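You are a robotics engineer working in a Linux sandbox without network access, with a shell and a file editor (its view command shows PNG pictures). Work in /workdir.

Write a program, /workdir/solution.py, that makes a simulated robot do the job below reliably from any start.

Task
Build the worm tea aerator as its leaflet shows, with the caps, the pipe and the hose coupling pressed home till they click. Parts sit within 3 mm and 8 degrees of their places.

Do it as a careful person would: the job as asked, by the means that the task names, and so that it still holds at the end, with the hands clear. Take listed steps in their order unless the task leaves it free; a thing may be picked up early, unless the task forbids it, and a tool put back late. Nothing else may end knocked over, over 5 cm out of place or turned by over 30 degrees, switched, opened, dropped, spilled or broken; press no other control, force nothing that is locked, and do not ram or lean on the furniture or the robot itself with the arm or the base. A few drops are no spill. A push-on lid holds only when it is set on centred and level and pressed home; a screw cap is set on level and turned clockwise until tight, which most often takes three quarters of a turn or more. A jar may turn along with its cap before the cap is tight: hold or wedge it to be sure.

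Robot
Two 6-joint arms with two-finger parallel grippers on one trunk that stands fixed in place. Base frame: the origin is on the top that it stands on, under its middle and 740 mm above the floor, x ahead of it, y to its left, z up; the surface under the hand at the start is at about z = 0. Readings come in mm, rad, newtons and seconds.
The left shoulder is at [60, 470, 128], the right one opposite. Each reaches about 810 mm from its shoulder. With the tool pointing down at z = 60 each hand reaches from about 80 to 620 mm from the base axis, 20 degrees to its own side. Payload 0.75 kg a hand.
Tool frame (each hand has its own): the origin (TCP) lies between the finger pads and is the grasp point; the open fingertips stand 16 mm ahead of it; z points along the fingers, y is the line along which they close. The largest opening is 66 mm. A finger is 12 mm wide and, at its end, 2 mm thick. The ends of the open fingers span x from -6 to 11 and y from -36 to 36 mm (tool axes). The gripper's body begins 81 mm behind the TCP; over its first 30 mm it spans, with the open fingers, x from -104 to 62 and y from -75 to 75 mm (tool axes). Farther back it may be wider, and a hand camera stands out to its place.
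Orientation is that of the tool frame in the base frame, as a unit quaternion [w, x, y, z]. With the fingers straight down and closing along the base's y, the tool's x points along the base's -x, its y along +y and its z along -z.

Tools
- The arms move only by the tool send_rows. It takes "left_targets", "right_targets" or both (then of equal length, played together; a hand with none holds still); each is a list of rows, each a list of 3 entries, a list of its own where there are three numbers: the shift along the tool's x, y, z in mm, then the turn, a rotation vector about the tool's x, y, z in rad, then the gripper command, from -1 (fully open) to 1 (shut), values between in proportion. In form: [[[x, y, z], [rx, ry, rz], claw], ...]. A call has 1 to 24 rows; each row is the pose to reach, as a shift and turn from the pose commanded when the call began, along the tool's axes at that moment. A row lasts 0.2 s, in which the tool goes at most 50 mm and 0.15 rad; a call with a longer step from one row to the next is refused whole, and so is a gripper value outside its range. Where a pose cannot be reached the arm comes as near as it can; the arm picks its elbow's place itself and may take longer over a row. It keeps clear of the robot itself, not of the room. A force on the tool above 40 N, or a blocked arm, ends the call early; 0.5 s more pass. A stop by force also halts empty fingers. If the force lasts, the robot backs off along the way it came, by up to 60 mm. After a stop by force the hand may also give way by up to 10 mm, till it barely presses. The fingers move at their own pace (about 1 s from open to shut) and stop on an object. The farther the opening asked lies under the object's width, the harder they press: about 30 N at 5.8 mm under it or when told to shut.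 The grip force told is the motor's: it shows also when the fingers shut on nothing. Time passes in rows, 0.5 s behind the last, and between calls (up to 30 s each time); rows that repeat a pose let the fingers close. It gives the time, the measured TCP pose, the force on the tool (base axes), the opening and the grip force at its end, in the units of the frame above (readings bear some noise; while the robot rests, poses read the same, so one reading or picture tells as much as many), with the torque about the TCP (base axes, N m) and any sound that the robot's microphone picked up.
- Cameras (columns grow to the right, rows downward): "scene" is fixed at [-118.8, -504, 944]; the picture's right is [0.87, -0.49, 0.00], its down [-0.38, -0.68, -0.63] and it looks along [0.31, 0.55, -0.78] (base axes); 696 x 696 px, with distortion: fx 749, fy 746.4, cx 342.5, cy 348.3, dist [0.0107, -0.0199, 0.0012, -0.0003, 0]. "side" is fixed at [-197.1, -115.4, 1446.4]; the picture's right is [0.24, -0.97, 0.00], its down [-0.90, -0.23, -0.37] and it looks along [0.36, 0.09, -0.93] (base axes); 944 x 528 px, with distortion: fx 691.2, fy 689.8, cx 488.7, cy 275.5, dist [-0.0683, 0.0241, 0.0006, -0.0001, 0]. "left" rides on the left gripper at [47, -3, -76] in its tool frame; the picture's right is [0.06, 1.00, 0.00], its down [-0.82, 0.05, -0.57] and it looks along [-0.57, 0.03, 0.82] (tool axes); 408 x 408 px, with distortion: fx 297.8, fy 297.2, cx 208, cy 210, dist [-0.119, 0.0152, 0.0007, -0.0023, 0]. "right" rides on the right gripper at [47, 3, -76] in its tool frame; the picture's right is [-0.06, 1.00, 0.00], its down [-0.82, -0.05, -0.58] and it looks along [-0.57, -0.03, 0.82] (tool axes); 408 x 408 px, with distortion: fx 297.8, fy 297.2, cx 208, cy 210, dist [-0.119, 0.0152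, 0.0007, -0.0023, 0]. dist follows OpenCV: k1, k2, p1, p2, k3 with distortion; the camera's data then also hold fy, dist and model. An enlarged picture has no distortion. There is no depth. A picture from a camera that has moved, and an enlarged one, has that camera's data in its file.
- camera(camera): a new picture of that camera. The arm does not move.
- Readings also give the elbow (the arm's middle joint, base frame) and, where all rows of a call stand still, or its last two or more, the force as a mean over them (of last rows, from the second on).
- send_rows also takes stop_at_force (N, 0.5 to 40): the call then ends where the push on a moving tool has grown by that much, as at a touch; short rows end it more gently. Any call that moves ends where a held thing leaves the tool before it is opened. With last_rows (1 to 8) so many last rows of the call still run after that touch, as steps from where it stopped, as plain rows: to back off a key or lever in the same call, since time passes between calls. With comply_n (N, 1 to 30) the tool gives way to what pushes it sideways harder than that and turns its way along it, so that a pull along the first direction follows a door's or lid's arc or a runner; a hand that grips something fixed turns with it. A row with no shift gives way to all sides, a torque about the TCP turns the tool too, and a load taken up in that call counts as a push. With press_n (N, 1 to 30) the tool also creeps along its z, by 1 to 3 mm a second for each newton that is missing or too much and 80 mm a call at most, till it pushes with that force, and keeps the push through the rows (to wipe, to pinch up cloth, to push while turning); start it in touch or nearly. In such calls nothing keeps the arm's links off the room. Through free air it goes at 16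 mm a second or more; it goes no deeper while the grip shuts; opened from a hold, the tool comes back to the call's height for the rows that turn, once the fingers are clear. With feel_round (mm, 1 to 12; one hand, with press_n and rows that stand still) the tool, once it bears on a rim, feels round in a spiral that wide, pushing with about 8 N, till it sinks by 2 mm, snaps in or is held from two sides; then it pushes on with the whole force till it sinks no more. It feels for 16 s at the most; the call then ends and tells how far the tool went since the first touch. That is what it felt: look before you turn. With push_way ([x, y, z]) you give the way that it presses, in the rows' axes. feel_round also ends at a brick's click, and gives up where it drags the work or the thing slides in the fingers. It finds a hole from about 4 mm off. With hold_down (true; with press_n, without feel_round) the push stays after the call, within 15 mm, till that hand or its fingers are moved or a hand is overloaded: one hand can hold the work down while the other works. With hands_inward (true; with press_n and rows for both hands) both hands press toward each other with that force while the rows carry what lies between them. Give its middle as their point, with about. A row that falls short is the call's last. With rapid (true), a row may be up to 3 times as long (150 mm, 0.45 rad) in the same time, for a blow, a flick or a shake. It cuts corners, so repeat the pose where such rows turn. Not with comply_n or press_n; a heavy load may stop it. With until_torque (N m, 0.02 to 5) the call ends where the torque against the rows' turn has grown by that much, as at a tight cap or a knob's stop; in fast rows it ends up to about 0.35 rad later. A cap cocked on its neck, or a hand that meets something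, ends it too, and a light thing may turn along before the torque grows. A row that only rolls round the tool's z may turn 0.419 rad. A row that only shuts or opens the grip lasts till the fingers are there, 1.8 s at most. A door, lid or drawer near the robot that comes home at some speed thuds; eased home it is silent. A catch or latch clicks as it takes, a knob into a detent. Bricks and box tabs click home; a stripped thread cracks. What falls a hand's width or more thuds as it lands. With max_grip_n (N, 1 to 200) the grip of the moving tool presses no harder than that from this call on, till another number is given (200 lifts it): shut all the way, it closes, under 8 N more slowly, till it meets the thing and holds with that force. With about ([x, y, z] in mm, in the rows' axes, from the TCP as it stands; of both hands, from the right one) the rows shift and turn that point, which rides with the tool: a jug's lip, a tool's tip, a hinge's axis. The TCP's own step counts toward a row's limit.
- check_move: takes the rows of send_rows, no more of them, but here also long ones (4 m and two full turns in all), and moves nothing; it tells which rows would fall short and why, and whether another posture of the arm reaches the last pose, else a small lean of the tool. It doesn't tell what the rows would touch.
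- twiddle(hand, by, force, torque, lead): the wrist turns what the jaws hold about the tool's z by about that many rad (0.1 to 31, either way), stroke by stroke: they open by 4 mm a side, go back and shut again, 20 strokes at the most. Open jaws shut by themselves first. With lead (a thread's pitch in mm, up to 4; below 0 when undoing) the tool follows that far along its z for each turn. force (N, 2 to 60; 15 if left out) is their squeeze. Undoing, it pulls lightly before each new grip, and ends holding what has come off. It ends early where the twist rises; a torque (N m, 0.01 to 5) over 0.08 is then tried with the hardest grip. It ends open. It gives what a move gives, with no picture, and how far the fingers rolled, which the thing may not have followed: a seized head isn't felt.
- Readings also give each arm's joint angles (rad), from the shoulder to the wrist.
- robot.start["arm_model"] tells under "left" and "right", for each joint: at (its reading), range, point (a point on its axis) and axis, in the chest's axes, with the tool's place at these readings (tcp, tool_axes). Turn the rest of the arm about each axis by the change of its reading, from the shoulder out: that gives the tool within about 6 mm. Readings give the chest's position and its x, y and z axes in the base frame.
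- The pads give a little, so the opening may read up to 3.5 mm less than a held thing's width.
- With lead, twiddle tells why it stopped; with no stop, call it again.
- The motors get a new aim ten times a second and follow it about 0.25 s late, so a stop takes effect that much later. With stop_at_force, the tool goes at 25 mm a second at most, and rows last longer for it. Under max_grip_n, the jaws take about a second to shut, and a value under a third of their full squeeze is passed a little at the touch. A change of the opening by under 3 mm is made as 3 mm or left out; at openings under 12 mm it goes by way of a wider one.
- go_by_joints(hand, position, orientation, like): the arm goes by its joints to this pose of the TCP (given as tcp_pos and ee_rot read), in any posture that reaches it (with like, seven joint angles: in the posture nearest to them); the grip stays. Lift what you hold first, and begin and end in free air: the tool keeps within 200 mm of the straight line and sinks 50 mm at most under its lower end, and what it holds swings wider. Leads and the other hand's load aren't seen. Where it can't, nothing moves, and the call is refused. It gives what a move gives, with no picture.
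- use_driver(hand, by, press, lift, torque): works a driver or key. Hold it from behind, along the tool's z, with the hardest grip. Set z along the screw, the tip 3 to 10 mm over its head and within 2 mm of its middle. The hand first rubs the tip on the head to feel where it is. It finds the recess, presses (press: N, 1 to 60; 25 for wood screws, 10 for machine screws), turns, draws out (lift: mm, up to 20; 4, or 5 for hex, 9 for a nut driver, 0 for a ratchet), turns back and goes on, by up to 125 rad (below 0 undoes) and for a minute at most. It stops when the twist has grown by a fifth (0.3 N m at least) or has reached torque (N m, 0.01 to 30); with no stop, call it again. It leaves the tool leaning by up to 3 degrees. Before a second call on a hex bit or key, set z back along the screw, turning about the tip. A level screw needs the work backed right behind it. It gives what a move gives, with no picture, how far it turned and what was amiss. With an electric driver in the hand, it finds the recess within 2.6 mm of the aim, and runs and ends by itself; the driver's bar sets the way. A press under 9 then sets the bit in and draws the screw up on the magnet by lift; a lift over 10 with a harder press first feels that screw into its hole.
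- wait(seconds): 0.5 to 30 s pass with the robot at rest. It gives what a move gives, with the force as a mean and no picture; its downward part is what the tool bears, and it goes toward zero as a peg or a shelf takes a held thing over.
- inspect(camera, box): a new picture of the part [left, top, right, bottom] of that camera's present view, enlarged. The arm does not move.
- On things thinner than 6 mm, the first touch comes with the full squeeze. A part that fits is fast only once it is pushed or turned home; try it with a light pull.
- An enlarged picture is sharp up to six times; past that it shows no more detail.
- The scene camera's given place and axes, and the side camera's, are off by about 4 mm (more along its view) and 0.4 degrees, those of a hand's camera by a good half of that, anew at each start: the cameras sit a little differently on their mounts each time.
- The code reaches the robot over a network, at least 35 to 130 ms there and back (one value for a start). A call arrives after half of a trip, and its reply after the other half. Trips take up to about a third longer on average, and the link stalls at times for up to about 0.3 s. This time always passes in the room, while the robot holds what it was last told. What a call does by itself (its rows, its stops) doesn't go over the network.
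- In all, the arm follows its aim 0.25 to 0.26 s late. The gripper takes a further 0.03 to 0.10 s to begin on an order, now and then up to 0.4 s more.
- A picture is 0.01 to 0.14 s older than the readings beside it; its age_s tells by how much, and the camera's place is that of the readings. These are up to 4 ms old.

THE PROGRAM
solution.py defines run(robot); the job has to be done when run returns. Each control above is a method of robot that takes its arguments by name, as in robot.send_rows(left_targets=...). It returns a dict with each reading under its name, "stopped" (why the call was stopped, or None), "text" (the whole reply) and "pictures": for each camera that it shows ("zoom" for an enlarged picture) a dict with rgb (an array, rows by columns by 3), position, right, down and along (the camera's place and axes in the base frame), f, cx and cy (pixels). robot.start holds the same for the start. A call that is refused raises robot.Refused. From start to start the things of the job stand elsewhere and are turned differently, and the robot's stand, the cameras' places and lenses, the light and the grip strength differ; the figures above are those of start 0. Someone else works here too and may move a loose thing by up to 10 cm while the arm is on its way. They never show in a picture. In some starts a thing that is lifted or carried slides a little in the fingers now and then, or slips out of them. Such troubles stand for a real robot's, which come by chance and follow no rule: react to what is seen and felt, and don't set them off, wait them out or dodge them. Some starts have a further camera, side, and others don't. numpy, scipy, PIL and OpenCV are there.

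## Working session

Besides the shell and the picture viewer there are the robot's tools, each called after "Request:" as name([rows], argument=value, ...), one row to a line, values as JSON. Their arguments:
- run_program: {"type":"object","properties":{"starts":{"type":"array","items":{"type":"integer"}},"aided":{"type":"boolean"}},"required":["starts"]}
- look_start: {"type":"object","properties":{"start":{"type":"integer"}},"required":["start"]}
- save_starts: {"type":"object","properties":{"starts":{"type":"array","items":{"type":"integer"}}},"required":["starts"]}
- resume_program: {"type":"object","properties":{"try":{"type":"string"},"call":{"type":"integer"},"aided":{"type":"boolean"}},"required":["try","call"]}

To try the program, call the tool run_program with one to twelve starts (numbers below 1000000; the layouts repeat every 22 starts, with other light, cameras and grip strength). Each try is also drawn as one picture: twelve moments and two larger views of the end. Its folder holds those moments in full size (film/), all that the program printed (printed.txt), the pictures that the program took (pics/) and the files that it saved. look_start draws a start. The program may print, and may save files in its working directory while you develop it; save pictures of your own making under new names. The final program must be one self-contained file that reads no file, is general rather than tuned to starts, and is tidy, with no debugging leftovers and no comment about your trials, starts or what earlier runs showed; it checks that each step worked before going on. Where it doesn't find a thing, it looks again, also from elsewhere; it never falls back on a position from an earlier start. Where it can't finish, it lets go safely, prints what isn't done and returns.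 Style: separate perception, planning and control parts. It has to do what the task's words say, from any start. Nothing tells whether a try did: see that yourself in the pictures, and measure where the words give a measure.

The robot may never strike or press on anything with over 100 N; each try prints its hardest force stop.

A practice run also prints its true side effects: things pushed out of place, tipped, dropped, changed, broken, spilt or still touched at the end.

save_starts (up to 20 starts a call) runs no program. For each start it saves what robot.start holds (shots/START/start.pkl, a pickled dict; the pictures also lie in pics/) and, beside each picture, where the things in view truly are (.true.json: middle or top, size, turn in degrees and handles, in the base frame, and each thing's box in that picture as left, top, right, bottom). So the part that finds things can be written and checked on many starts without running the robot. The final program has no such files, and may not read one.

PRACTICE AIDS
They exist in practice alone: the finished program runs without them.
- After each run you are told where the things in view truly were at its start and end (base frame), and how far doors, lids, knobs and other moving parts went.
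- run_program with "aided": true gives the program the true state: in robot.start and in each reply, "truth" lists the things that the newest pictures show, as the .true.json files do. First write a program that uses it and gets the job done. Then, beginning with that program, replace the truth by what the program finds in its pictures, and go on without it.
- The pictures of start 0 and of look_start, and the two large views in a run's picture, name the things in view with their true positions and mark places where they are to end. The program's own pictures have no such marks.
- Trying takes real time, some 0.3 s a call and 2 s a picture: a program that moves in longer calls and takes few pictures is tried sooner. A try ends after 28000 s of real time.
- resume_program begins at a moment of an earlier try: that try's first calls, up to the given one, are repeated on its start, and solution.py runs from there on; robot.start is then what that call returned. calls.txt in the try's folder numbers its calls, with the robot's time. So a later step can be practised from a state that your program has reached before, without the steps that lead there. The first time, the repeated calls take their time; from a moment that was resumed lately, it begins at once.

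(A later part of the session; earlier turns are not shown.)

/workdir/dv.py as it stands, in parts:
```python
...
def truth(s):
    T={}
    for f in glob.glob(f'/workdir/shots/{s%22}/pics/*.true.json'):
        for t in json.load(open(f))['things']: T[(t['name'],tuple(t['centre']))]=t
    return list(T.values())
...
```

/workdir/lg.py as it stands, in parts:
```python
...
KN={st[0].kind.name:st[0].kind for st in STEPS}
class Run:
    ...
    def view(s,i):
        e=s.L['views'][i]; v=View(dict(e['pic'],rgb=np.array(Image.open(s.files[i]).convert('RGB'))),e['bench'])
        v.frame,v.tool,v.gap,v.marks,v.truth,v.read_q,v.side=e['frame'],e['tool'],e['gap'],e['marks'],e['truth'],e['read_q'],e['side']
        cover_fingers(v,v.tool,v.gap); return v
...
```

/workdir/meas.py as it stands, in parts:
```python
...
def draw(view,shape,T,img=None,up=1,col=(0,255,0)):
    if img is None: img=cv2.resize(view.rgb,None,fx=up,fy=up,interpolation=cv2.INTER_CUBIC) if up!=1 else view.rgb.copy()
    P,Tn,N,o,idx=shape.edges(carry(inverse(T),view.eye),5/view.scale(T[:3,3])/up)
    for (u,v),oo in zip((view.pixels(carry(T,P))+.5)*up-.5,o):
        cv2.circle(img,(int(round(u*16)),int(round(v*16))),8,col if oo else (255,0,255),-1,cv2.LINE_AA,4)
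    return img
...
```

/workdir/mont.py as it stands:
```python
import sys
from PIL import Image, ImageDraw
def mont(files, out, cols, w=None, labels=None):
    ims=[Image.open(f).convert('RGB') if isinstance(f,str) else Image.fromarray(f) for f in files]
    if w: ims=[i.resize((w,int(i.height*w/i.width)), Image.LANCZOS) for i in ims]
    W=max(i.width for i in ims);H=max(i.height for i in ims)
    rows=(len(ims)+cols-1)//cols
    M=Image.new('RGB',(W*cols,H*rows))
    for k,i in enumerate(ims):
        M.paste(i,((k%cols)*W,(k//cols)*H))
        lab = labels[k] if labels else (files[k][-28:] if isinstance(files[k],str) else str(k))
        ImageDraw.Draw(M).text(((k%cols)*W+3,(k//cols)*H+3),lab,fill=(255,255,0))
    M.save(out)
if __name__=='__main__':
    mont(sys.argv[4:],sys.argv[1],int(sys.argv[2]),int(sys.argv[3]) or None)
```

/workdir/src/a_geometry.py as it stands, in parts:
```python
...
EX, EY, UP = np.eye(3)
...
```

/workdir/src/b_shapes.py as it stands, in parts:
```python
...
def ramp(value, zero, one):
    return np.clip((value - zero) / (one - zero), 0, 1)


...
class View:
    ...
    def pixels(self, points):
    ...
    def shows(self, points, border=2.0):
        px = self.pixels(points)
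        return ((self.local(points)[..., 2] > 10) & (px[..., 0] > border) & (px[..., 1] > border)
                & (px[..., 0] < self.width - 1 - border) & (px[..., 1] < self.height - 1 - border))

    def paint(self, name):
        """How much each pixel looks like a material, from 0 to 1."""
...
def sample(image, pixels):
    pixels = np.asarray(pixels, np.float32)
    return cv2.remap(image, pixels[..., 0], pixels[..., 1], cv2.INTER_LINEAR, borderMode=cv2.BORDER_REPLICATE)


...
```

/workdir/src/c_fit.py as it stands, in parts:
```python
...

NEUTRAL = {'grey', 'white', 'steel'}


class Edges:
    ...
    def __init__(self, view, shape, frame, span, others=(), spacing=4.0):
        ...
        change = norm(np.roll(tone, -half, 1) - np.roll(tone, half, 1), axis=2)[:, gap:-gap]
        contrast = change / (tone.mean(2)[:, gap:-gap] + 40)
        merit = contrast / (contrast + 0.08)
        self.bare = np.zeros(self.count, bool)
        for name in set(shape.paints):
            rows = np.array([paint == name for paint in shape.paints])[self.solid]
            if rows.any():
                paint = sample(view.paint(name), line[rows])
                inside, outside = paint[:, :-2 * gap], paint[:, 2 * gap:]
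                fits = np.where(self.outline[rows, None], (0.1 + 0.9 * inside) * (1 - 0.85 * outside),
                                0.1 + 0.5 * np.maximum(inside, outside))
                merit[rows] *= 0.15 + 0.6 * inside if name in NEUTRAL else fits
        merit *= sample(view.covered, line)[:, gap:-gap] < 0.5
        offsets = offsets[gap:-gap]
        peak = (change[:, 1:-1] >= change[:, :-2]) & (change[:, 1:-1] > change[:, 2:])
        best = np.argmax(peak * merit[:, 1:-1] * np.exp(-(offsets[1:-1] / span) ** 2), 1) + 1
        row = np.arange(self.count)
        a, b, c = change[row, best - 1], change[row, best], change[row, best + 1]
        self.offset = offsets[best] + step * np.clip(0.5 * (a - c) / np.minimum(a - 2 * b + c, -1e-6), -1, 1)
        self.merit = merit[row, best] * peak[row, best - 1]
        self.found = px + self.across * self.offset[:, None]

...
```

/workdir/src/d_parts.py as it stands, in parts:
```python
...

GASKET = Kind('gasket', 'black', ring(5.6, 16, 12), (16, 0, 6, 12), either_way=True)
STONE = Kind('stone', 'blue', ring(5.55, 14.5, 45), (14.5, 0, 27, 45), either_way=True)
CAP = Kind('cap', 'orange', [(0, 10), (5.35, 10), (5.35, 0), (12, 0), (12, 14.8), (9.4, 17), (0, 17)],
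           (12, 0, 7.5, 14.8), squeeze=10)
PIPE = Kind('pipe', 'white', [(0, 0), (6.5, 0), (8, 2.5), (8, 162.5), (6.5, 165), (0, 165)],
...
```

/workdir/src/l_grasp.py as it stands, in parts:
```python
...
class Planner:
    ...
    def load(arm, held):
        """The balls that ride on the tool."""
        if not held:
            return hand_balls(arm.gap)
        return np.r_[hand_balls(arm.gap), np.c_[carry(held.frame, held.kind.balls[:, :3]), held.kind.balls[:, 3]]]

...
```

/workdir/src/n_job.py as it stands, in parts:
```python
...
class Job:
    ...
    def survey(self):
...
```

View /workdir/start0/pics/000_scene.png

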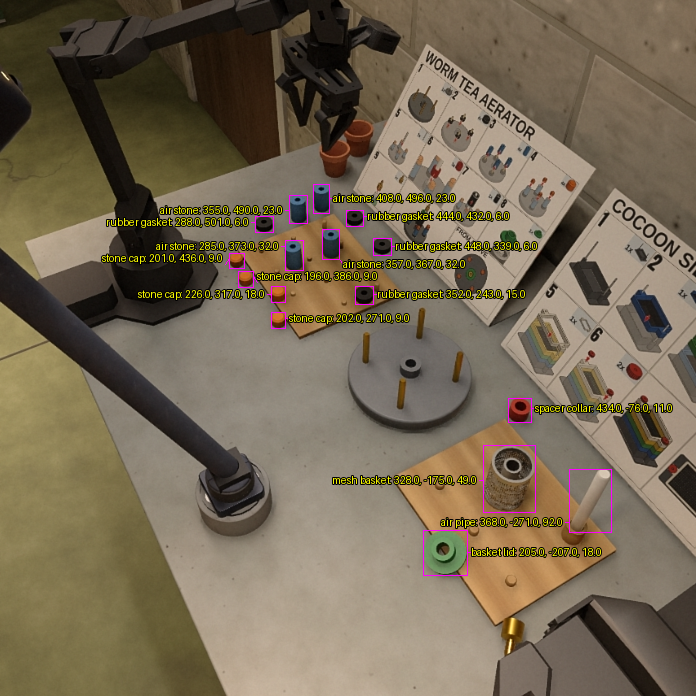

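```bash
cd /workdir && ls runs runs/009_start4 | head -60; cat runs/009_start4/trace.txt | head -70; cat det.py dv.py meas.py
```

```text
runs:
002_start0
003_start0
004_start0
004_start22
004_start44
005_start44
006_start44
007_start0
007_start2
008_start1
008_start10
008_start13
008_start14
008_start15
008_start18
008_start3
008_start6
008_start7
008_start8
009_start0
009_start4
010_start0
011_start0

runs/009_start4:
calls.txt
film
film.png
log.pkl
pics
printed.txt
solution.py
trace.txt
  97.8 c63 v27 survey [('basket', (np.float64(350.0), np.float64(-197.0), np.float64(49.0)), 1), ('stone', (np.float64(396.0), np.float64(146.0), np.float64(23.0)), 1), ('gasket', (np.float64(325.0), np.float64(165.0), np.float64(12.0)), 25), ('coupling', (np.float64(189.0), np.float64(-168.0), np.float64(24.0)), 90), ('lid', (np.float64(152.0), np.float64(-274.0), np.float64(18.0)), 12), ('stone', (np.float64(342.0), np.float64(235.0), np.float64(31.0)), 1), ('cap', (np.float64(208.0), np.float64(229.0), np.float64(18.0)), 2), ('cap', (np.float64(144.0), np.float64(205.0), np.float64(9.0)), 3), ('stone', (np.float64(405.0), np.float64(299.0), np.float64(23.0)), 1), ('stone', (np.float64(307.0), np.float64(439.0), np.float64(23.0)), 1), ('gasket', (np.float64(266.0), np.float64(361.0), np.float64(15.0)), 1), ('gasket', (np.float64(391.0), np.float64(440.0), np.float64(6.0)), 1), ('gasket', (np.float64(342.0), np.float64(301.0), np.float64(15.0)), 0), ('cap', (np.float64(214.0), np.float64(341.0), np.float64(18.0)), 1), ('cap', (np.float64(154.0), np.float64(300.0), np.float64(11.0)), 20), ('collar', (np.float64(265.0), np.float64(-329.0), np.float64(20.0)), 2)]
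  97.8 c63 v27 take gasket [324.65 164.74  12.44] left lean 30.00 cost 0.17
 122.5 c67 v29    near look [ 0.26  0.08 -0.96] 0.18
 129.7 c71 v29    grasp miss [ 0.09 -1.48  2.65] [-0.   -0.7   1.15]
 131.3 c72 v29    gap 29.90 squeeze 11.10
 137.4 c75 v30    held 0.75 111 [-0.69 -0.3   0.61  0.11 -0.19 -0.06]
 137.4 c75 v30    over seat [-2.35 -1.31 31.67]
 144.4 c80 v31    held 0.73 112 [-0.5   0.21  0.95  0.1  -0.76 -0.05]
 144.4 c80 v31    over seat [ 0.71 -0.45  6.78]
 146.3 c81 v31    settled [0.04 0.11 2.21]
 148.7 c82 v31    sunk [ 0.8   0.   -8.68] force [-0.3  2.3 -1.3]
 151.7 c83 v31    down 0.00 [-0.29 -0.91  2.13] force [0.  0.1 0.2]
 158.6 c87 v32    check 0.82 30 [-0.27 -0.24 -0.15  0.12  0.06 -0.  ]
 158.6 c87 v32 done gasket False -0.15
 158.6 c87 v32 take gasket [342.13 301.46  15.  ] left lean 10.00 cost 0.28
 169.2 c91 v34    near look [-0.01  0.08 -0.95] 0.00
 177.9 c96 v34    grasp miss [-1.66 -0.36  1.39] [ 3.   -0.97  1.87]
 179.4 c97 v34    gap 29.50 squeeze 11.90
 187.4 c100 v35    held 0.69 122 [-1.26  0.04  0.88  0.13 -1.09 -0.03]
 187.4 c100 v35    over seat [ 1.15 -4.02 34.05]
 192.9 c104 v36    held 0.65 123 [-0.23  0.06  0.31 -0.04 -0.16 -0.  ]
 192.9 c104 v36    over seat [ 0.61 -0.33  6.89]
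 202.7 c110 v36    settled [-0.62  0.01  4.13]
 205.1 c111 v36    sunk [-0.86 -0.21 -2.46] force [-1.7  6.1  2.4]
 207.0 c113 v37    held 0.64 122 [ 0.36  0.08 -0.58 -0.07 -0.12  0.  ]
 207.0 c113 v37    over seat [ 0.6   0.14 14.89]
 216.9 c120 v38    held 0.64 122 [ 0.02 -0.01 -0.06  0.04  0.08 -0.02]
 216.9 c120 v38    over seat [1.12 0.14 7.74]
 226.8 c126 v38    settled [-0.32 -0.71  3.83]
 229.2 c127 v38    sunk [ 0.51 -0.22 -7.97] force [ 3.5 -6.5  3.9]
 231.9 c128 v38    down 0.00 [ 0.69 -0.61  0.44] force [ 2.2 -7.7  1.6]
 237.7 c132 v39    check 0.76 32 [ 0.01 -0.01 -0.12  0.05 -0.01 -0.  ]
 237.7 c132 v39 done gasket False -0.12
 237.7 c132 v39 take gasket [390.93 440.3    6.  ] left lean 10.00 cost 0.29
 247.9 c136 v41    near look [ 0.48  0.06 -0.9 ] 0.00
 258.3 c142 v41    grasp miss [-0.35 -0.22  0.18] [-0.35 -0.22  0.18]
 259.9 c143 v41    gap 29.40 squeeze 11.30
 267.5 c146 v42    held 0.72 112 [-1.01  0.12  1.24 -0.05 -1.44  0.01]
 267.5 c146 v42    over seat [ 3.53 -2.49 28.74]
 271.4 c149 v43    held 0.69 112 [-0.12 -0.06  0.32  0.16 -0.52 -0.02]
 271.4 c149 v43    over seat [0.24 0.71 7.95]
 281.4 c155 v43    settled [-1.14  0.28  3.84]
 283.7 c156 v43    sunk [ 0.7   0.01 -8.66] force [-1.9  1.4  0. ]
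 286.5 c157 v43    down 0.00 [ 1.14 -0.78  2.64] force [ 0.7 -2.3  4. ]
 292.3 c161 v44    check 0.82 32 [ 0.22  0.03 -0.11  0.19  0.18 -0.  ]
 292.3 c161 v44 done gasket False -0.11
 292.3 c161 v44 take gasket [266.32 361.18  15.01] left lean 10.00 cost 0.29
 301.0 c165 v46    near look [ 0.05 -0.19 -1.26] 0.00
 311.1 c170 v46    grasp miss [ 0.56 -0.87  1.02] [ 0.08 -0.91  0.52]
 312.8 c171 v46    gap 29.60 squeeze 11.70
 319.8 c174 v47    held 0.59 116 [-1.04  0.1   0.72  0.18 -1.67 -0.04]
 319.8 c174 v47    over seat [ 0.03 -4.3  24.09]
 330.1 c181 v48    held 0.66 115 [ 0.1   0.05 -0.27  0.05  0.46 -0.01]
 330.1 c181 v48    over seat [-0.77  0.54  8.24]
 340.5 c187 v48    settled [-1.28 -0.14  2.23]
 342.6 c188 v48    sunk [ 0.58 -0.48 -7.28] force [ 0.5 -1.8  1.9]
 345.4 c189 v48    down 0.00 [ 0.2  -0.56  0.75] force [-0.9 -0.1 -0.2]
 351.0 c193 v49    check 0.00 0 [-0.01  0.06 -0.52 -0.08 -0.07 -0.  ]
 351.0 c193 v49 done gasket False None
 351.0 c193 v49 take stone [396.67 145.5   20.67] left lean 20.00 cost 0.02
 359.6 c197 v51    near look [-0.07  0.48 -0.68] 0.00
 366.7 c201 v51    grasp miss [-0.18 -0.83  2.25] [-0.26 -0.22  0.95]
 367.9 c202 v51    gap 27.90 squeeze 18.60
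 373.3 c205 v52    held 0.88 137 [-0.34 -0.01 -0.51  0.04  0.47 -0.02]
 373.3 c205 v52    over seat [-0.57 -3.29 26.76]
 384.1 c212 v53    held 0.93 137 [ 0.    0.02  0.03  0.04  0.04 -0.02]
 384.1 c212 v53    over seat [0.73 1.55 7.39]
 393.9 c218 v53    settled [-0.03 -0.46  4.36]
 396.3 c219 v53    sunk [ 2.48 -5.36 -1.8 ] force [ 4.1 -7.8  7.5]
 398.9 c221 v54    held 0.65 147 [-0.1  -0.06 -0.64 -0.71  6.59  0.36]
from meas import *
from k_scene import *
import time
NM={'rubber gasket':GASKET,'air stone':STONE,'stone cap':CAP,'air pipe':PIPE,'spacer collar':COLLAR,'mesh basket':BASKET,'basket lid':LID}
def build(s):
    V,arms,base=survey(RUNS[s]); S=[v for v in V if v.tag in('survey','find')]
    sc=Scene(); sc.base=base; sc.boards=find_boards(S); sc.leaflets=find_leaflets(S); sc.pots=find_pots(S); sc.log=[]
    t=time.time()
    for k in (SEARCH_ORDER[:1],SEARCH_ORDER[1:]):
        for v in S: sc.observe(v,k)
    return sc,V,arms,time.time()-t
def compare(s,sc,verbose=True):
    T=[t for t in truth(s) if t['name'] in NM and t['name']!='air pipe']; used=[]; out=[]
    for t in T:
        c=np.array(t['centre']); P=[p for p in sc.loose if p.kind is NM[t['name']] and norm(p.middle-c)<25]
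        if not P: out.append('MISS %s %s'%(t['name'],c)); continue
        p=min(P,key=lambda p:norm(p.middle-c)); used.append(p); tilt=angle_between(p.axis,UP)/DEG; tt=t['tilt']
        if p.kind.either_way: tt=min(tt,180-tt)
        if abs(tilt-tt)>8 or abs(p.middle[2]-c[2])>6: out.append('%s %s d%s tilt %d/%d n%d'%(p.kind.name,c,(p.middle-c).round(),tilt,tt,len(p.sightings)))
    for p in sc.loose:
        if p not in used: out.append('EXTRA %s %s %s n%d m%.2f'%(p.kind.name,p.middle.round(),p.axis.round(1),len(p.sightings),max(f.merit for _,f in p.sightings)))
    print(s,*out,sep='\n   ')
def zooms(s,sc,V):
    T={tuple(t['centre']):t for t in truth(s)}; ms=[]
    for i,v in enumerate(V):
        if not isinstance(v.tag,tuple) or v.tag[0]=='air pipe' or (v.tag[0]=='brass' and abs(v.tag[1][1])>600): continue
        k=NM.get(v.tag[0],COUPLING); c=np.array(v.tag[1]); sc.log=[]; t0=time.time()
        seen=[p for p in sc.observe(v,[k],True) if norm(p.middle-c)<28]
        if not seen: print('   zoom',i,'none',k.name,c,[(np.round(l[3:],2)) for l in sc.log]); continue
        f=seen[0].sightings[-1][1]; tilt=angle_between(f.frame[:3,2],UP)/DEG; tt=90 if k is COUPLING else T[v.tag[1]]['tilt']
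        if k.either_way: tt=min(tt,180-tt); tilt=min(tilt,180-tilt)
        ms.append((k.name[:3],round(float(f.merit),2)))
        if abs(tilt-tt)>3.5 or f.merit<1.05: print('   zoom',i,k.name,c,'tilt %d/%d'%(tilt,tt),'score %.2f iou %.2f t %.1f'%(f.score,f.overlap,time.time()-t0))
if __name__=='__main__':
    for s in map(int,sys.argv[1:]):
        sc,V,arms,t=build(s); print('time',round(t,1)); compare(s,sc); zooms(s,sc,V)
"""dev helpers"""
import sys,glob,json,pickle,os
import numpy as np, cv2
from PIL import Image
np.set_printoptions(precision=2,suppress=True,linewidth=170)
def loadpic(f):
    f=f[:-4] if f.endswith('.png') else f
    d=json.load(open(f+'.json')); d['rgb']=np.array(Image.open(f+'.png').convert('RGB')); return d
def truth(s):
    T={}
    for f in glob.glob(f'/workdir/shots/{s%22}/pics/*.true.json'):
        for t in json.load(open(f))['things']: T[(t['name'],tuple(t['centre']))]=t
    return list(T.values())
def start(s): return pickle.load(open(f'/workdir/shots/{s}/start.pkl','rb'))
from mont import mont
def survey(run):
    """views of a survey run, placed by its calibration"""
    sys.path.insert(0,'/workdir/src')
    import h_route as H
    L=pickle.load(open(glob.glob(f'/workdir/runs/{run}/log.pkl')[0],'rb'))
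    class R: start=L['start']
    arms={}
    for s in('left','right'):
        a=arms[s]=H.Arm(R,s); a.errors,a.mount_error,a.told_mount=L['arms'][s]
    out=[]; W={s:np.median([H.usual_grey(e['pic']['rgb']) for e in L['log'] if e['side']==s and e['tag'] in('find','survey')],axis=0) for s in arms}
    for e in L['log']:
        v=H.View(e['pic'],W[e['side']]); v.read_q,v.gap,v.tag,v.side,v.truth,v.arm=e['read_q'],e['gap'],e['tag'],e['side'],e['truth'],arms[e['side']]
        out.append(arms[e['side']].place_view(v))
    c=f'/workdir/runs/{run}/recal.pkl'
    if not os.path.exists(c):
        sg=[(arms[v.side],v,H.fit_base(v,H.shifted(L['base'],[0,0,-4.5]),20)) for v in out if v.tag in('base','find')]
        base,miss=H.calibrate(list(arms.values()),[g for g in sg if g[2]],L['base'])
        pickle.dump((base,{s:a.errors for s,a in arms.items()}),open(c,'wb'))
    base,E=pickle.load(open(c,'rb'))
    for s in E: arms[s].errors=E[s]
    for v in out: arms[v.side].place_view(v)
    return out,arms,base
RUNS={0:'007_start0',2:'007_start2',**{s:'008_start%d'%s for s in(1,3,6,7,8,10,13,14,15,18)}}
import sys; sys.path.insert(0,'/workdir/src')
from dv import *
from d_parts import *
from scipy.optimize import least_squares
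def draw(view,shape,T,img=None,up=1,col=(0,255,0)):
    if img is None: img=cv2.resize(view.rgb,None,fx=up,fy=up,interpolation=cv2.INTER_CUBIC) if up!=1 else view.rgb.copy()
    P,Tn,N,o,idx=shape.edges(carry(inverse(T),view.eye),5/view.scale(T[:3,3])/up)
    for (u,v),oo in zip((view.pixels(carry(T,P))+.5)*up-.5,o):
        cv2.circle(img,(int(round(u*16)),int(round(v*16))),8,col if oo else (255,0,255),-1,cv2.LINE_AA,4)
    return img
def search(view,shape,T,rng,sp=4):
    P,Tn,N,o,idx=shape.edges(carry(inverse(T),view.eye),sp/view.scale(T[:3,3]))
    W=carry(T,P); ok=view.shows(W,4); W=W[ok]; Tn=Tn[ok]@T[:3,:3].T
    px=view.pixels(W); t=unit(view.pixels(W+Tn*.1)-px); n=np.c_[t[:,1],-t[:,0]]
    s=np.arange(-rng-1,rng+1.01,.5)
    L=sum(sample(view.tone,px[:,None]+n[:,None]*s[None,:,None]+t[:,None]*k) for k in(-1.5,0,1.5))/3
    g=norm(L[:,2:]-L[:,:-2],axis=2); s=s[1:-1]
    k=np.argmax(g[:,1:-1]*np.exp(-.5*(s[1:-1]/rng)**2),1)+1; i=np.arange(len(k))
    a,b,c=g[i,k-1],g[i,k],g[i,k+1]; good=(b>=a)&(b>=c)&(b>1.5)
    off=s[k]+.25*(a-c)/np.minimum(a-2*b+c,-1e-6)
    return (px+n*off[:,None])[good], n[good], b[good]
def fitdims(items,x0,rngs=(12,8,5,3,2,2),prior=None):
    """items(x)-> list of (view,shape,T)"""
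    from scipy.spatial import cKDTree
    x=np.array(x0,float)
    for rng in rngs:
        obs=[search(v,s,T,rng) for v,s,T in items(x)]
        def res(xx):
            out=[]
            for (v,s,T),(q,n,b) in zip(items(xx),obs):
                P,Tn,*_=s.edges(carry(inverse(T),v.eye),2/v.scale(T[:3,3]))
                W=carry(T,P); px=v.pixels(W); t=unit(v.pixels(W+Tn@T[:3,:3].T*.1)-px)
                m=np.c_[t[:,1],-t[:,0]]
                d,j=cKDTree(np.c_[px,np.abs(m)*10]).query(np.c_[q,np.abs(n)*10])
                out.append(((q-px[j])*m[j]).sum(1)*np.sign((m[j]*n).sum(1))*np.minimum(b/5,1))
            if prior is not None: out.append((xx-x0)*prior)
            return np.concatenate(out)
        def jac(xx):
            return np.array([(res(xx+e*.1)-res(xx-e*.1))/.2 for e in np.eye(len(xx))]).T
        r=least_squares(res,x,jac,loss='cauchy',f_scale=rng/4,max_nfev=4); x=r.x
    return x,np.median(np.abs(r.fun))
```

```bash
cd /workdir && tail -45 runs/011_start0/solution.py; sed -n 1,12p runs/011_start0/calls.txt | cut -c1-200; grep -n "over seat\|down\|sunk\|press\|snap" runs/009_start4/trace.txt | tail -42
```

```text
                        return


def run(robot):
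    job = Job(robot)
    try:
        job.survey()
        job.build()
    finally:
        dump(arms={a.side: (a.errors, a.mount_error, a.told_mount) for a in job.arms})  # DEV

def run(robot):
    arm=Arm(robot,'left'); K=arm.kinematics; D=[]
    def pin(T):
        x,y,z,w=Rotation.from_matrix(T[:3,:3]).as_quat()
        r=arm.call('go_by_joints',hand='left',position=T[:3,3].tolist(),orientation=[w,x,y,z]); arm.commanded=T; return r
    raw={}
    call=arm.call
    def c2(name,**k):
        r=call(name,**k); raw['r']=r; return r
    arm.call=c2
    def rec(tag,qc):
        r=raw['r']; D.append((tag,qc,K.from_readings(r['left_joint angles']),arm.read_q,arm.read_tool,arm.force,np.array(r['left_ft_torque'])))
    def cmd(qc,tag,n=2):
        arm.send([K.tool(qc)]*n); rec(tag,qc)
    q=K.posture(polar(arm,330,-40,300,10))
    arm.send([K.tool(q)]*4); rec('unpinned',q)
    T=polar(arm,340,-45,290,10); pin(T); cmd(K.posture(T),'pinned')
    arm.send([K.tool(q)]*4); rec('pinned',q)
    q=K.posture(polar(arm,560,-78,150,20))
    for a in np.linspace(K.posture(T),q,10): arm.send([K.tool(a)])
    for k in range(60):
        tri=lambda p,a:a*(abs((k/p+.25)%1-.5)*4-1)
        cmd(q+np.array([tri(20,.45),tri(40,1.6),tri(30,1.0),tri(24,.6),tri(16,.5),tri(20,.6)])*DEG,'tri')
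    arm.set_gap(0)
    for r,az,lean in((540,-80,20),(430,-79,25)):
        arm.follow([K.posture(polar(arm,r,az,100,lean))],free=False)
        arm.line(polar(arm,r,az,8,lean),free=False); arm.line(polar(arm,r,az,8,lean),free=False)
        q=arm.q; p=np.array([4,0,16.])
        try:
            for F in (0,4,8,12,16,20,24,28,20,10,0):
                qc=q+arm.yielding(q,p,-UP*F); T=arm.aim(qc,np.zeros(6)); cmd(K.posture(T),'press',4)
        except Trouble as e: print(e)
        pickle.dump(D,open("servo.pkl","wb")); arm.line(polar(arm,r,az,100,lean),free=False)
    pickle.dump(D,open('servo.pkl','wb'))
1 2.2 s send_rows
2 3.1 s go_by_joints
3 4.1 s send_rows
4 5.5 s send_rows
5 6.2 s send_rows
6 7.0 s send_rows
7 7.8 s send_rows
8 8.6 s send_rows
9 9.4 s send_rows
10 10.2 s send_rows
11 11.0 s send_rows
12 11.8 s send_rows
112: 560.9 c311 v70    over seat [-0.54 -0.06  7.97]
114: 573.3 c318 v70    sunk [ 0.58 -0.38 -9.62] force [ 1.5 -2.2  0.6]
115: 575.9 c319 v70    down 0.00 [ 0.16 -1.47  0.2 ] force [ 1.4 -5.   1.9]
123: 618.7 c338 v74    over seat [-2.8  -0.06 24.93]
125: 625.6 c343 v75    over seat [-0.77  0.2   9.51]
127: 632.9 c347 v75    sunk [ 0.83 -0.57 -8.91] force [ 0.   0.2 -0.2]
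128: 635.6 c349 v75    press 6 [0.03 0.02 0.5 ] [0.03 0.13 0.09] force [ 1.4 -2.3  2.7]
129: 636.8 c350 v75    press 12 [-0.05  0.26  0.4 ] [0.13 0.08 0.1 ] force [ 1.3 -2.4  6.6]
130: 638.0 c351 v75    [left send_rows] heard: snap
131: 638.0 c351 v75    press 18 [-0.08  0.58 -0.19] [ 0.19  0.16 -0.06] force [ 4.4 -8.3 10. ]
132: 639.1 c352 v75    press 24 [-0.67  1.45 -0.67] [ 0.45  0.42 -0.03] force [  9.8 -18.6  19.1]
133: 640.3 c353 v75    press 30 [-0.81  1.67 -0.86] [ 0.5   0.52 -0.04] force [ 10.1 -19.4  25.9]
134: 641.7 c354 v75    down 0.00 [-0.65  1.71 -0.87] force [ 4.6 -9.7  3.2]
142: 680.8 c372 v79    over seat [-1.51  0.74 24.18]
144: 690.5 c378 v80    over seat [0.73 0.43 8.74]
146: 703.3 c385 v80    sunk [ 0.57 -0.74 -7.62] force [ 0.3 -0.5  0.6]
147: 706.1 c387 v80    press 6 [-0.13  0.22  0.1 ] [ 0.12 -0.06  0.16] force [  4.2 -11.1   5. ]
148: 707.3 c388 v80    press 12 [-0.23  0.32 -0.1 ] [ 0.12 -0.06  0.16] force [  4.  -13.5  10.8]
149: 708.4 c389 v80    [left send_rows] heard: snap
150: 708.4 c389 v80    press 18 [-0.33  0.29 -0.9 ] [ 0.02 -0.02 -0.01] force [  4.9 -14.3  11.4]
151: 709.6 c390 v80    press 24 [-0.58  0.46 -1.68] [ 0.24  0.11 -0.01] force [ 2.1 -7.3 14.1]
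152: 710.8 c391 v80    press 30 [-0.91  1.37 -2.36] [ 0.57  0.18 -0.05] force [  3.2 -12.4  21.2]
153: 712.2 c392 v80    down 0.00 [-0.71  1.47 -2.46] force [ 1.9 -8.4 -1.4]
161: 744.6 c408 v84    over seat [ 1.18 -0.58 28.73]
163: 751.0 c412 v85    over seat [-1.05 -0.52  7.71]
165: 755.7 c414 v85    sunk [ 1.   -0.88 -8.01] force [-0.8 -0.8 -0.9]
166: 758.5 c416 v85    press 6 [ 0.5  -0.58  1.49] [-0.04 -0.19 -0.12] force [-1.4  2.9 -1.2]
167: 759.7 c417 v85    press 12 [ 0.14 -0.54 -0.1 ] [ 0.07  0.01 -0.23] force [ 3.5 -8.2  5.7]
168: 760.8 c418 v85    press 18 [-0.04 -0.13 -0.7 ] [ 0.1 -0.1  0.2] force [  8.  -13.8  11. ]
169: 762.0 c419 v85    [left send_rows] heard: snap
170: 762.0 c419 v85    press 24 [-0.17  0.28 -1.49] [ 0.14 -0.01  0.14] force [  6.7 -10.2  16.6]
171: 763.2 c420 v85    press 30 [-0.21  1.28 -1.88] [0.46 0.09 0.04] force [  9.5 -14.2  21. ]
172: 764.6 c421 v85    down 0.00 [-0.17  1.36 -1.97] force [-1.8  3.  -3.3]
180: 798.2 c437 v89    over seat [-0.49  0.28 26.26]
182: 806.6 c443 v90    over seat [0.42 1.29 7.17]
184: 819.1 c450 v90    sunk [ 0.59 -0.47 -8.14] force [ 0.3 -1.4  0.3]
185: 821.8 c452 v90    press 6 [0.39 0.24 0.36] [-0.19 -0.19 -0.16] force [ 0.  -1.2 -1.1]
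186: 823.0 c453 v90    press 12 [0.3  0.34 0.16] [-0.19 -0.19 -0.16] force [ 4.  -8.4  3.7]
187: 824.2 c454 v90    press 18 [0.31 1.11 0.27] [ 0.08  0.06 -0.13] force [ 3.3 -8.4 10.5]
188: 825.3 c455 v90    press 24 [ 0.17  1.99 -0.12] [ 0.39  0.14 -0.12] force [  4.  -10.9  17.4]
189: 826.5 c456 v90    press 30 [ 0.06  2.57 -0.23] [0.63 0.18 0.21] force [  4.6 -11.9  27.1]
190: 827.9 c457 v90    down 0.00 [0.44 0.59 0.16] force [ 0.   0.1 -0.3]
```

```bash
cd /workdir && sed -n 174,195p runs/009_start4/trace.txt; cat runs/009_start4/printed.txt | head; cat srv6.py | head -30; python3 - <<'E'
import pickle,numpy as np
np.set_printoptions(precision=2,suppress=True,linewidth=170)
D=pickle.load(open('/workdir/runs/011_start0/servo.pkl','rb'))
for d in D[:3]: print(d[0],np.degrees(d[1]-d[3]))
E
```

```text
 770.0 c425 v86 done cap False None
 770.0 c425 v86 take cap [153.9  300.4   10.84] left lean 20.00 cost 0.90
 780.6 c429 v88    near look [-0.63  1.08 -1.84] 0.26
 787.5 c432 v88    grasp miss [ 0.31 -0.04  0.18] [ 0.31 -0.04  0.18]
 788.6 c433 v88    gap 22.60 squeeze 27.90
 798.2 c437 v89    held 0.66 95 [-0.24  0.12 -0.87  0.05 -1.33 -0.01]
 798.2 c437 v89    over seat [-0.49  0.28 26.26]
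 806.6 c443 v90    held 0.65 94 [ 0.27  0.03 -0.36 -0.    0.11  0.  ]
 806.6 c443 v90    over seat [0.42 1.29 7.17]
 816.7 c449 v90    settled [ 0.54 -1.51  4.55]
 819.1 c450 v90    sunk [ 0.59 -0.47 -8.14] force [ 0.3 -1.4  0.3]
 821.8 c452 v90    press 6 [0.39 0.24 0.36] [-0.19 -0.19 -0.16] force [ 0.  -1.2 -1.1]
 823.0 c453 v90    press 12 [0.3  0.34 0.16] [-0.19 -0.19 -0.16] force [ 4.  -8.4  3.7]
 824.2 c454 v90    press 18 [0.31 1.11 0.27] [ 0.08  0.06 -0.13] force [ 3.3 -8.4 10.5]
 825.3 c455 v90    press 24 [ 0.17  1.99 -0.12] [ 0.39  0.14 -0.12] force [  4.  -10.9  17.4]
 826.5 c456 v90    press 30 [ 0.06  2.57 -0.23] [0.63 0.18 0.21] force [  4.6 -11.9  27.1]
 827.9 c457 v90    down 0.00 [0.44 0.59 0.16] force [ 0.   0.1 -0.3]
 833.5 c461 v91    check 0.64 45 [ 0.05 -0.03 -0.14  0.08  0.11  0.  ]
 833.5 c461 v91 done cap False -0.14
from lg import *
D=pickle.load(open('runs/011_start0/servo.pkl','rb'))
X=[d for d in D if d[0]=='tri']; qc,qj,qp=[np.array([d[i] for d in X])/DEG for i in(1,2,3)]; m=qc.mean(0); print(m)
for k in range(44): print('%2d'%k,' | '.join('%5.2f %5.2f'%(qc[k,j]-m[j],qj[k,j]-m[j]) for j in range(6)),X[k][5])
unpinned [-0.07 -0.58  0.23 -0.02 -0.24  0.26]
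pinned [-0.06 -0.25  0.05 -0.05 -0.39 -0.01]
pinned [-0.11 -1.09 -0.58  0.13  0.39  0.02]
```

```bash
cd /workdir && grep -n "\[left\|\[right\|check" runs/009_start4/trace.txt | tail -22; grep -c . runs/009_start4/calls.txt; grep -n "snap\|heard" runs/009_start4/calls.txt
```

```text
13: 158.6 c87 v32    check 0.82 30 [-0.27 -0.24 -0.15  0.12  0.06 -0.  ]
32: 237.7 c132 v39    check 0.76 32 [ 0.01 -0.01 -0.12  0.05 -0.01 -0.  ]
45: 292.3 c161 v44    check 0.82 32 [ 0.22  0.03 -0.11  0.19  0.18 -0.  ]
58: 351.0 c193 v49    check 0.00 0 [-0.01  0.06 -0.52 -0.08 -0.07 -0.  ]
77: 425.8 c235 v56    check 0.90 29 [ 0.07 -0.06  0.73  0.24  0.19 -0.  ]
90: 479.4 c265 v61    check 0.89 31 [ 0.14 -0.07  0.85  0.27  0.32 -0.  ]
103: 528.6 c294 v66    check 0.90 35 [ 0.03  0.03 -0.22 -0.01  0.04 -0.  ]
116: 582.0 c323 v71    check 0.90 33 [ 0.04 -0.04  0.14  0.07  0.05 -0.  ]
130: 638.0 c351 v75    [left send_rows] heard: snap
135: 646.9 c358 v76    check 0.00 0 [-0.2  -0.17 -0.49  0.37  0.15 -0.  ]
149: 708.4 c389 v80    [left send_rows] heard: snap
154: 717.4 c396 v81    check 0.60 42 [ 0.  0.  0. -0. -0. -0.]
169: 762.0 c419 v85    [left send_rows] heard: snap
173: 770.0 c425 v86    check 0.00 0 [ 0.08  0.07 -1.39  0.1   0.17  0.  ]
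191: 833.5 c461 v91    check 0.64 45 [ 0.05 -0.03 -0.14  0.08  0.11  0.  ]
461
```

```bash
cd /workdir
python3 - <<'E'
import re
def sub(f,a,b,n=1):
    s=open(f).read(); assert a in s,(f,a); open(f,'w').write(s.replace(a,b,n))
sub('src/d_parts.py',"(12, 14.8), (9.4, 17), (0, 17)],\n           (12, 0, 7.5, 14.8)","(12, 14), (9, 17), (0, 17)],\n           (12, 0, 7.5, 14)")
sub('src/d_parts.py',"(16, 0, 6, 12), either_way=True)","(16, 0, 6, 12), either_way=True, squeeze=3.8)")
sub('src/c_fit.py',"""                inside, outside = paint[:, :-2 * gap], paint[:, 2 * gap:]
""","""                inside, outside = paint[:, :-2 * gap], paint[:, 2 * gap:]
                if name == 'black':
                    light = tone[rows].max(2) + 5
                    outside = outside * ramp(light[:, 2 * gap:] / light[:, :-2 * gap], 1.45, 1.1)
""")
sub('src/c_fit.py',"""-1e-6), -1, 1)
""","""-1e-6), -1, 1)
        self.offset += OUTLINE_BLUR * self.outline
""")
sub('src/c_fit.py',"NEUTRAL = {'grey', 'white', 'steel'}\n","NEUTRAL = {'grey', 'white', 'steel'}\nOUTLINE_BLUR = 0.15                 # pixels by which the lighter background eats into an outline\n")
E
python3 - <<'E'
import sys; sys.path.insert(0,'/workdir'); 
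from lg import *
import det
out=[]
for s in (0,3,7,13):
    V,arms,base=survey(RUNS[s]); T=[t for t in truth(s) if t['name']=='air pipe'][0]; c=np.array(T['centre'],float)
    print(s,c,T['tilt'])
    n=0
    for v in V:
        if v.tag in('survey','find') and v.shows(c) and n<2:
            n+=1; out.append(v.rgb)
            for z in (-20,20,60):
                p=c+UP*z
                if v.shows(p): print('   ',sample(v.tone,v.pixels(p)[None,None])[0,0].round(),end='')
            print()
mont(out,'tmp/m.png',4,300)
E
```

```text
0 [ 368. -271.   92.] 0
    [145. 134. 124.]    [160. 151. 147.]    [173. 167. 163.]
    [176. 163. 153.]    [187. 178. 172.]    [198. 192. 193.]
3 [ 405. -335.   92.] 0
    [155. 144. 136.]    [181. 171. 165.]
    [164. 155. 148.]    [182. 175. 170.]
7 [ 375. -395.   92.] 0
    [109. 102.  96.]    [128. 121. 115.]
    [123. 107.  93.]    [135. 125. 118.]    [147. 142. 140.]
13 [ 410. -383.   92.] 0
    [127. 120. 109.]
    [116. 104.  91.]    [121. 115. 109.]    [135. 129. 124.]
```

View /workdir/tmp/m.png

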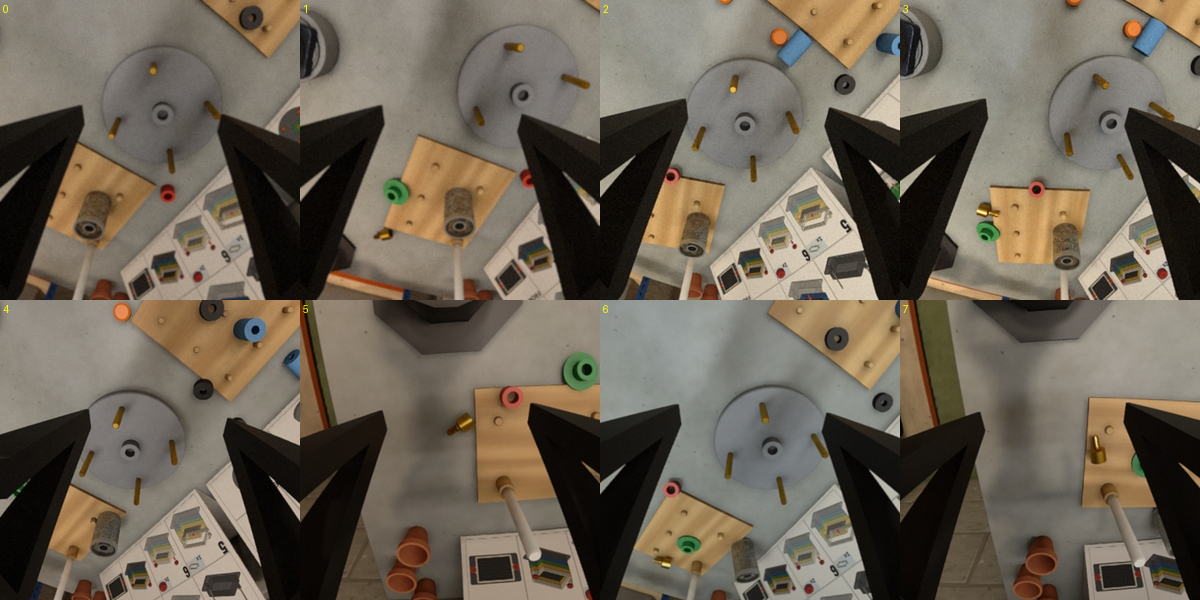

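```bash
cd /workdir && python3 - <<'E'
import sys; sys.path.insert(0,'/workdir'); 
from lg import *
R=Run('009_start4'); out=[]
for i in (31,36,90):
    v=R.view(i); m=[m for m in v.marks if m[0].startswith('held')][0]
    k=KN[m[0][5:]]
    im=cv2.resize(v.rgb,None,fx=3,fy=3,interpolation=cv2.INTER_CUBIC)
    im=(255*(im/255.)**0.6).astype(np.uint8)
    draw(v,k.shape,m[1],im,3)
    c=(v.pixels(m[1][:3,3])*3).astype(int)
    out.append(im[max(c[1]-260,0):c[1]+200,c[0]-230:c[0]+230])
mont(out,'tmp/m.png',3,440)
E
```

```text
(no output)
```

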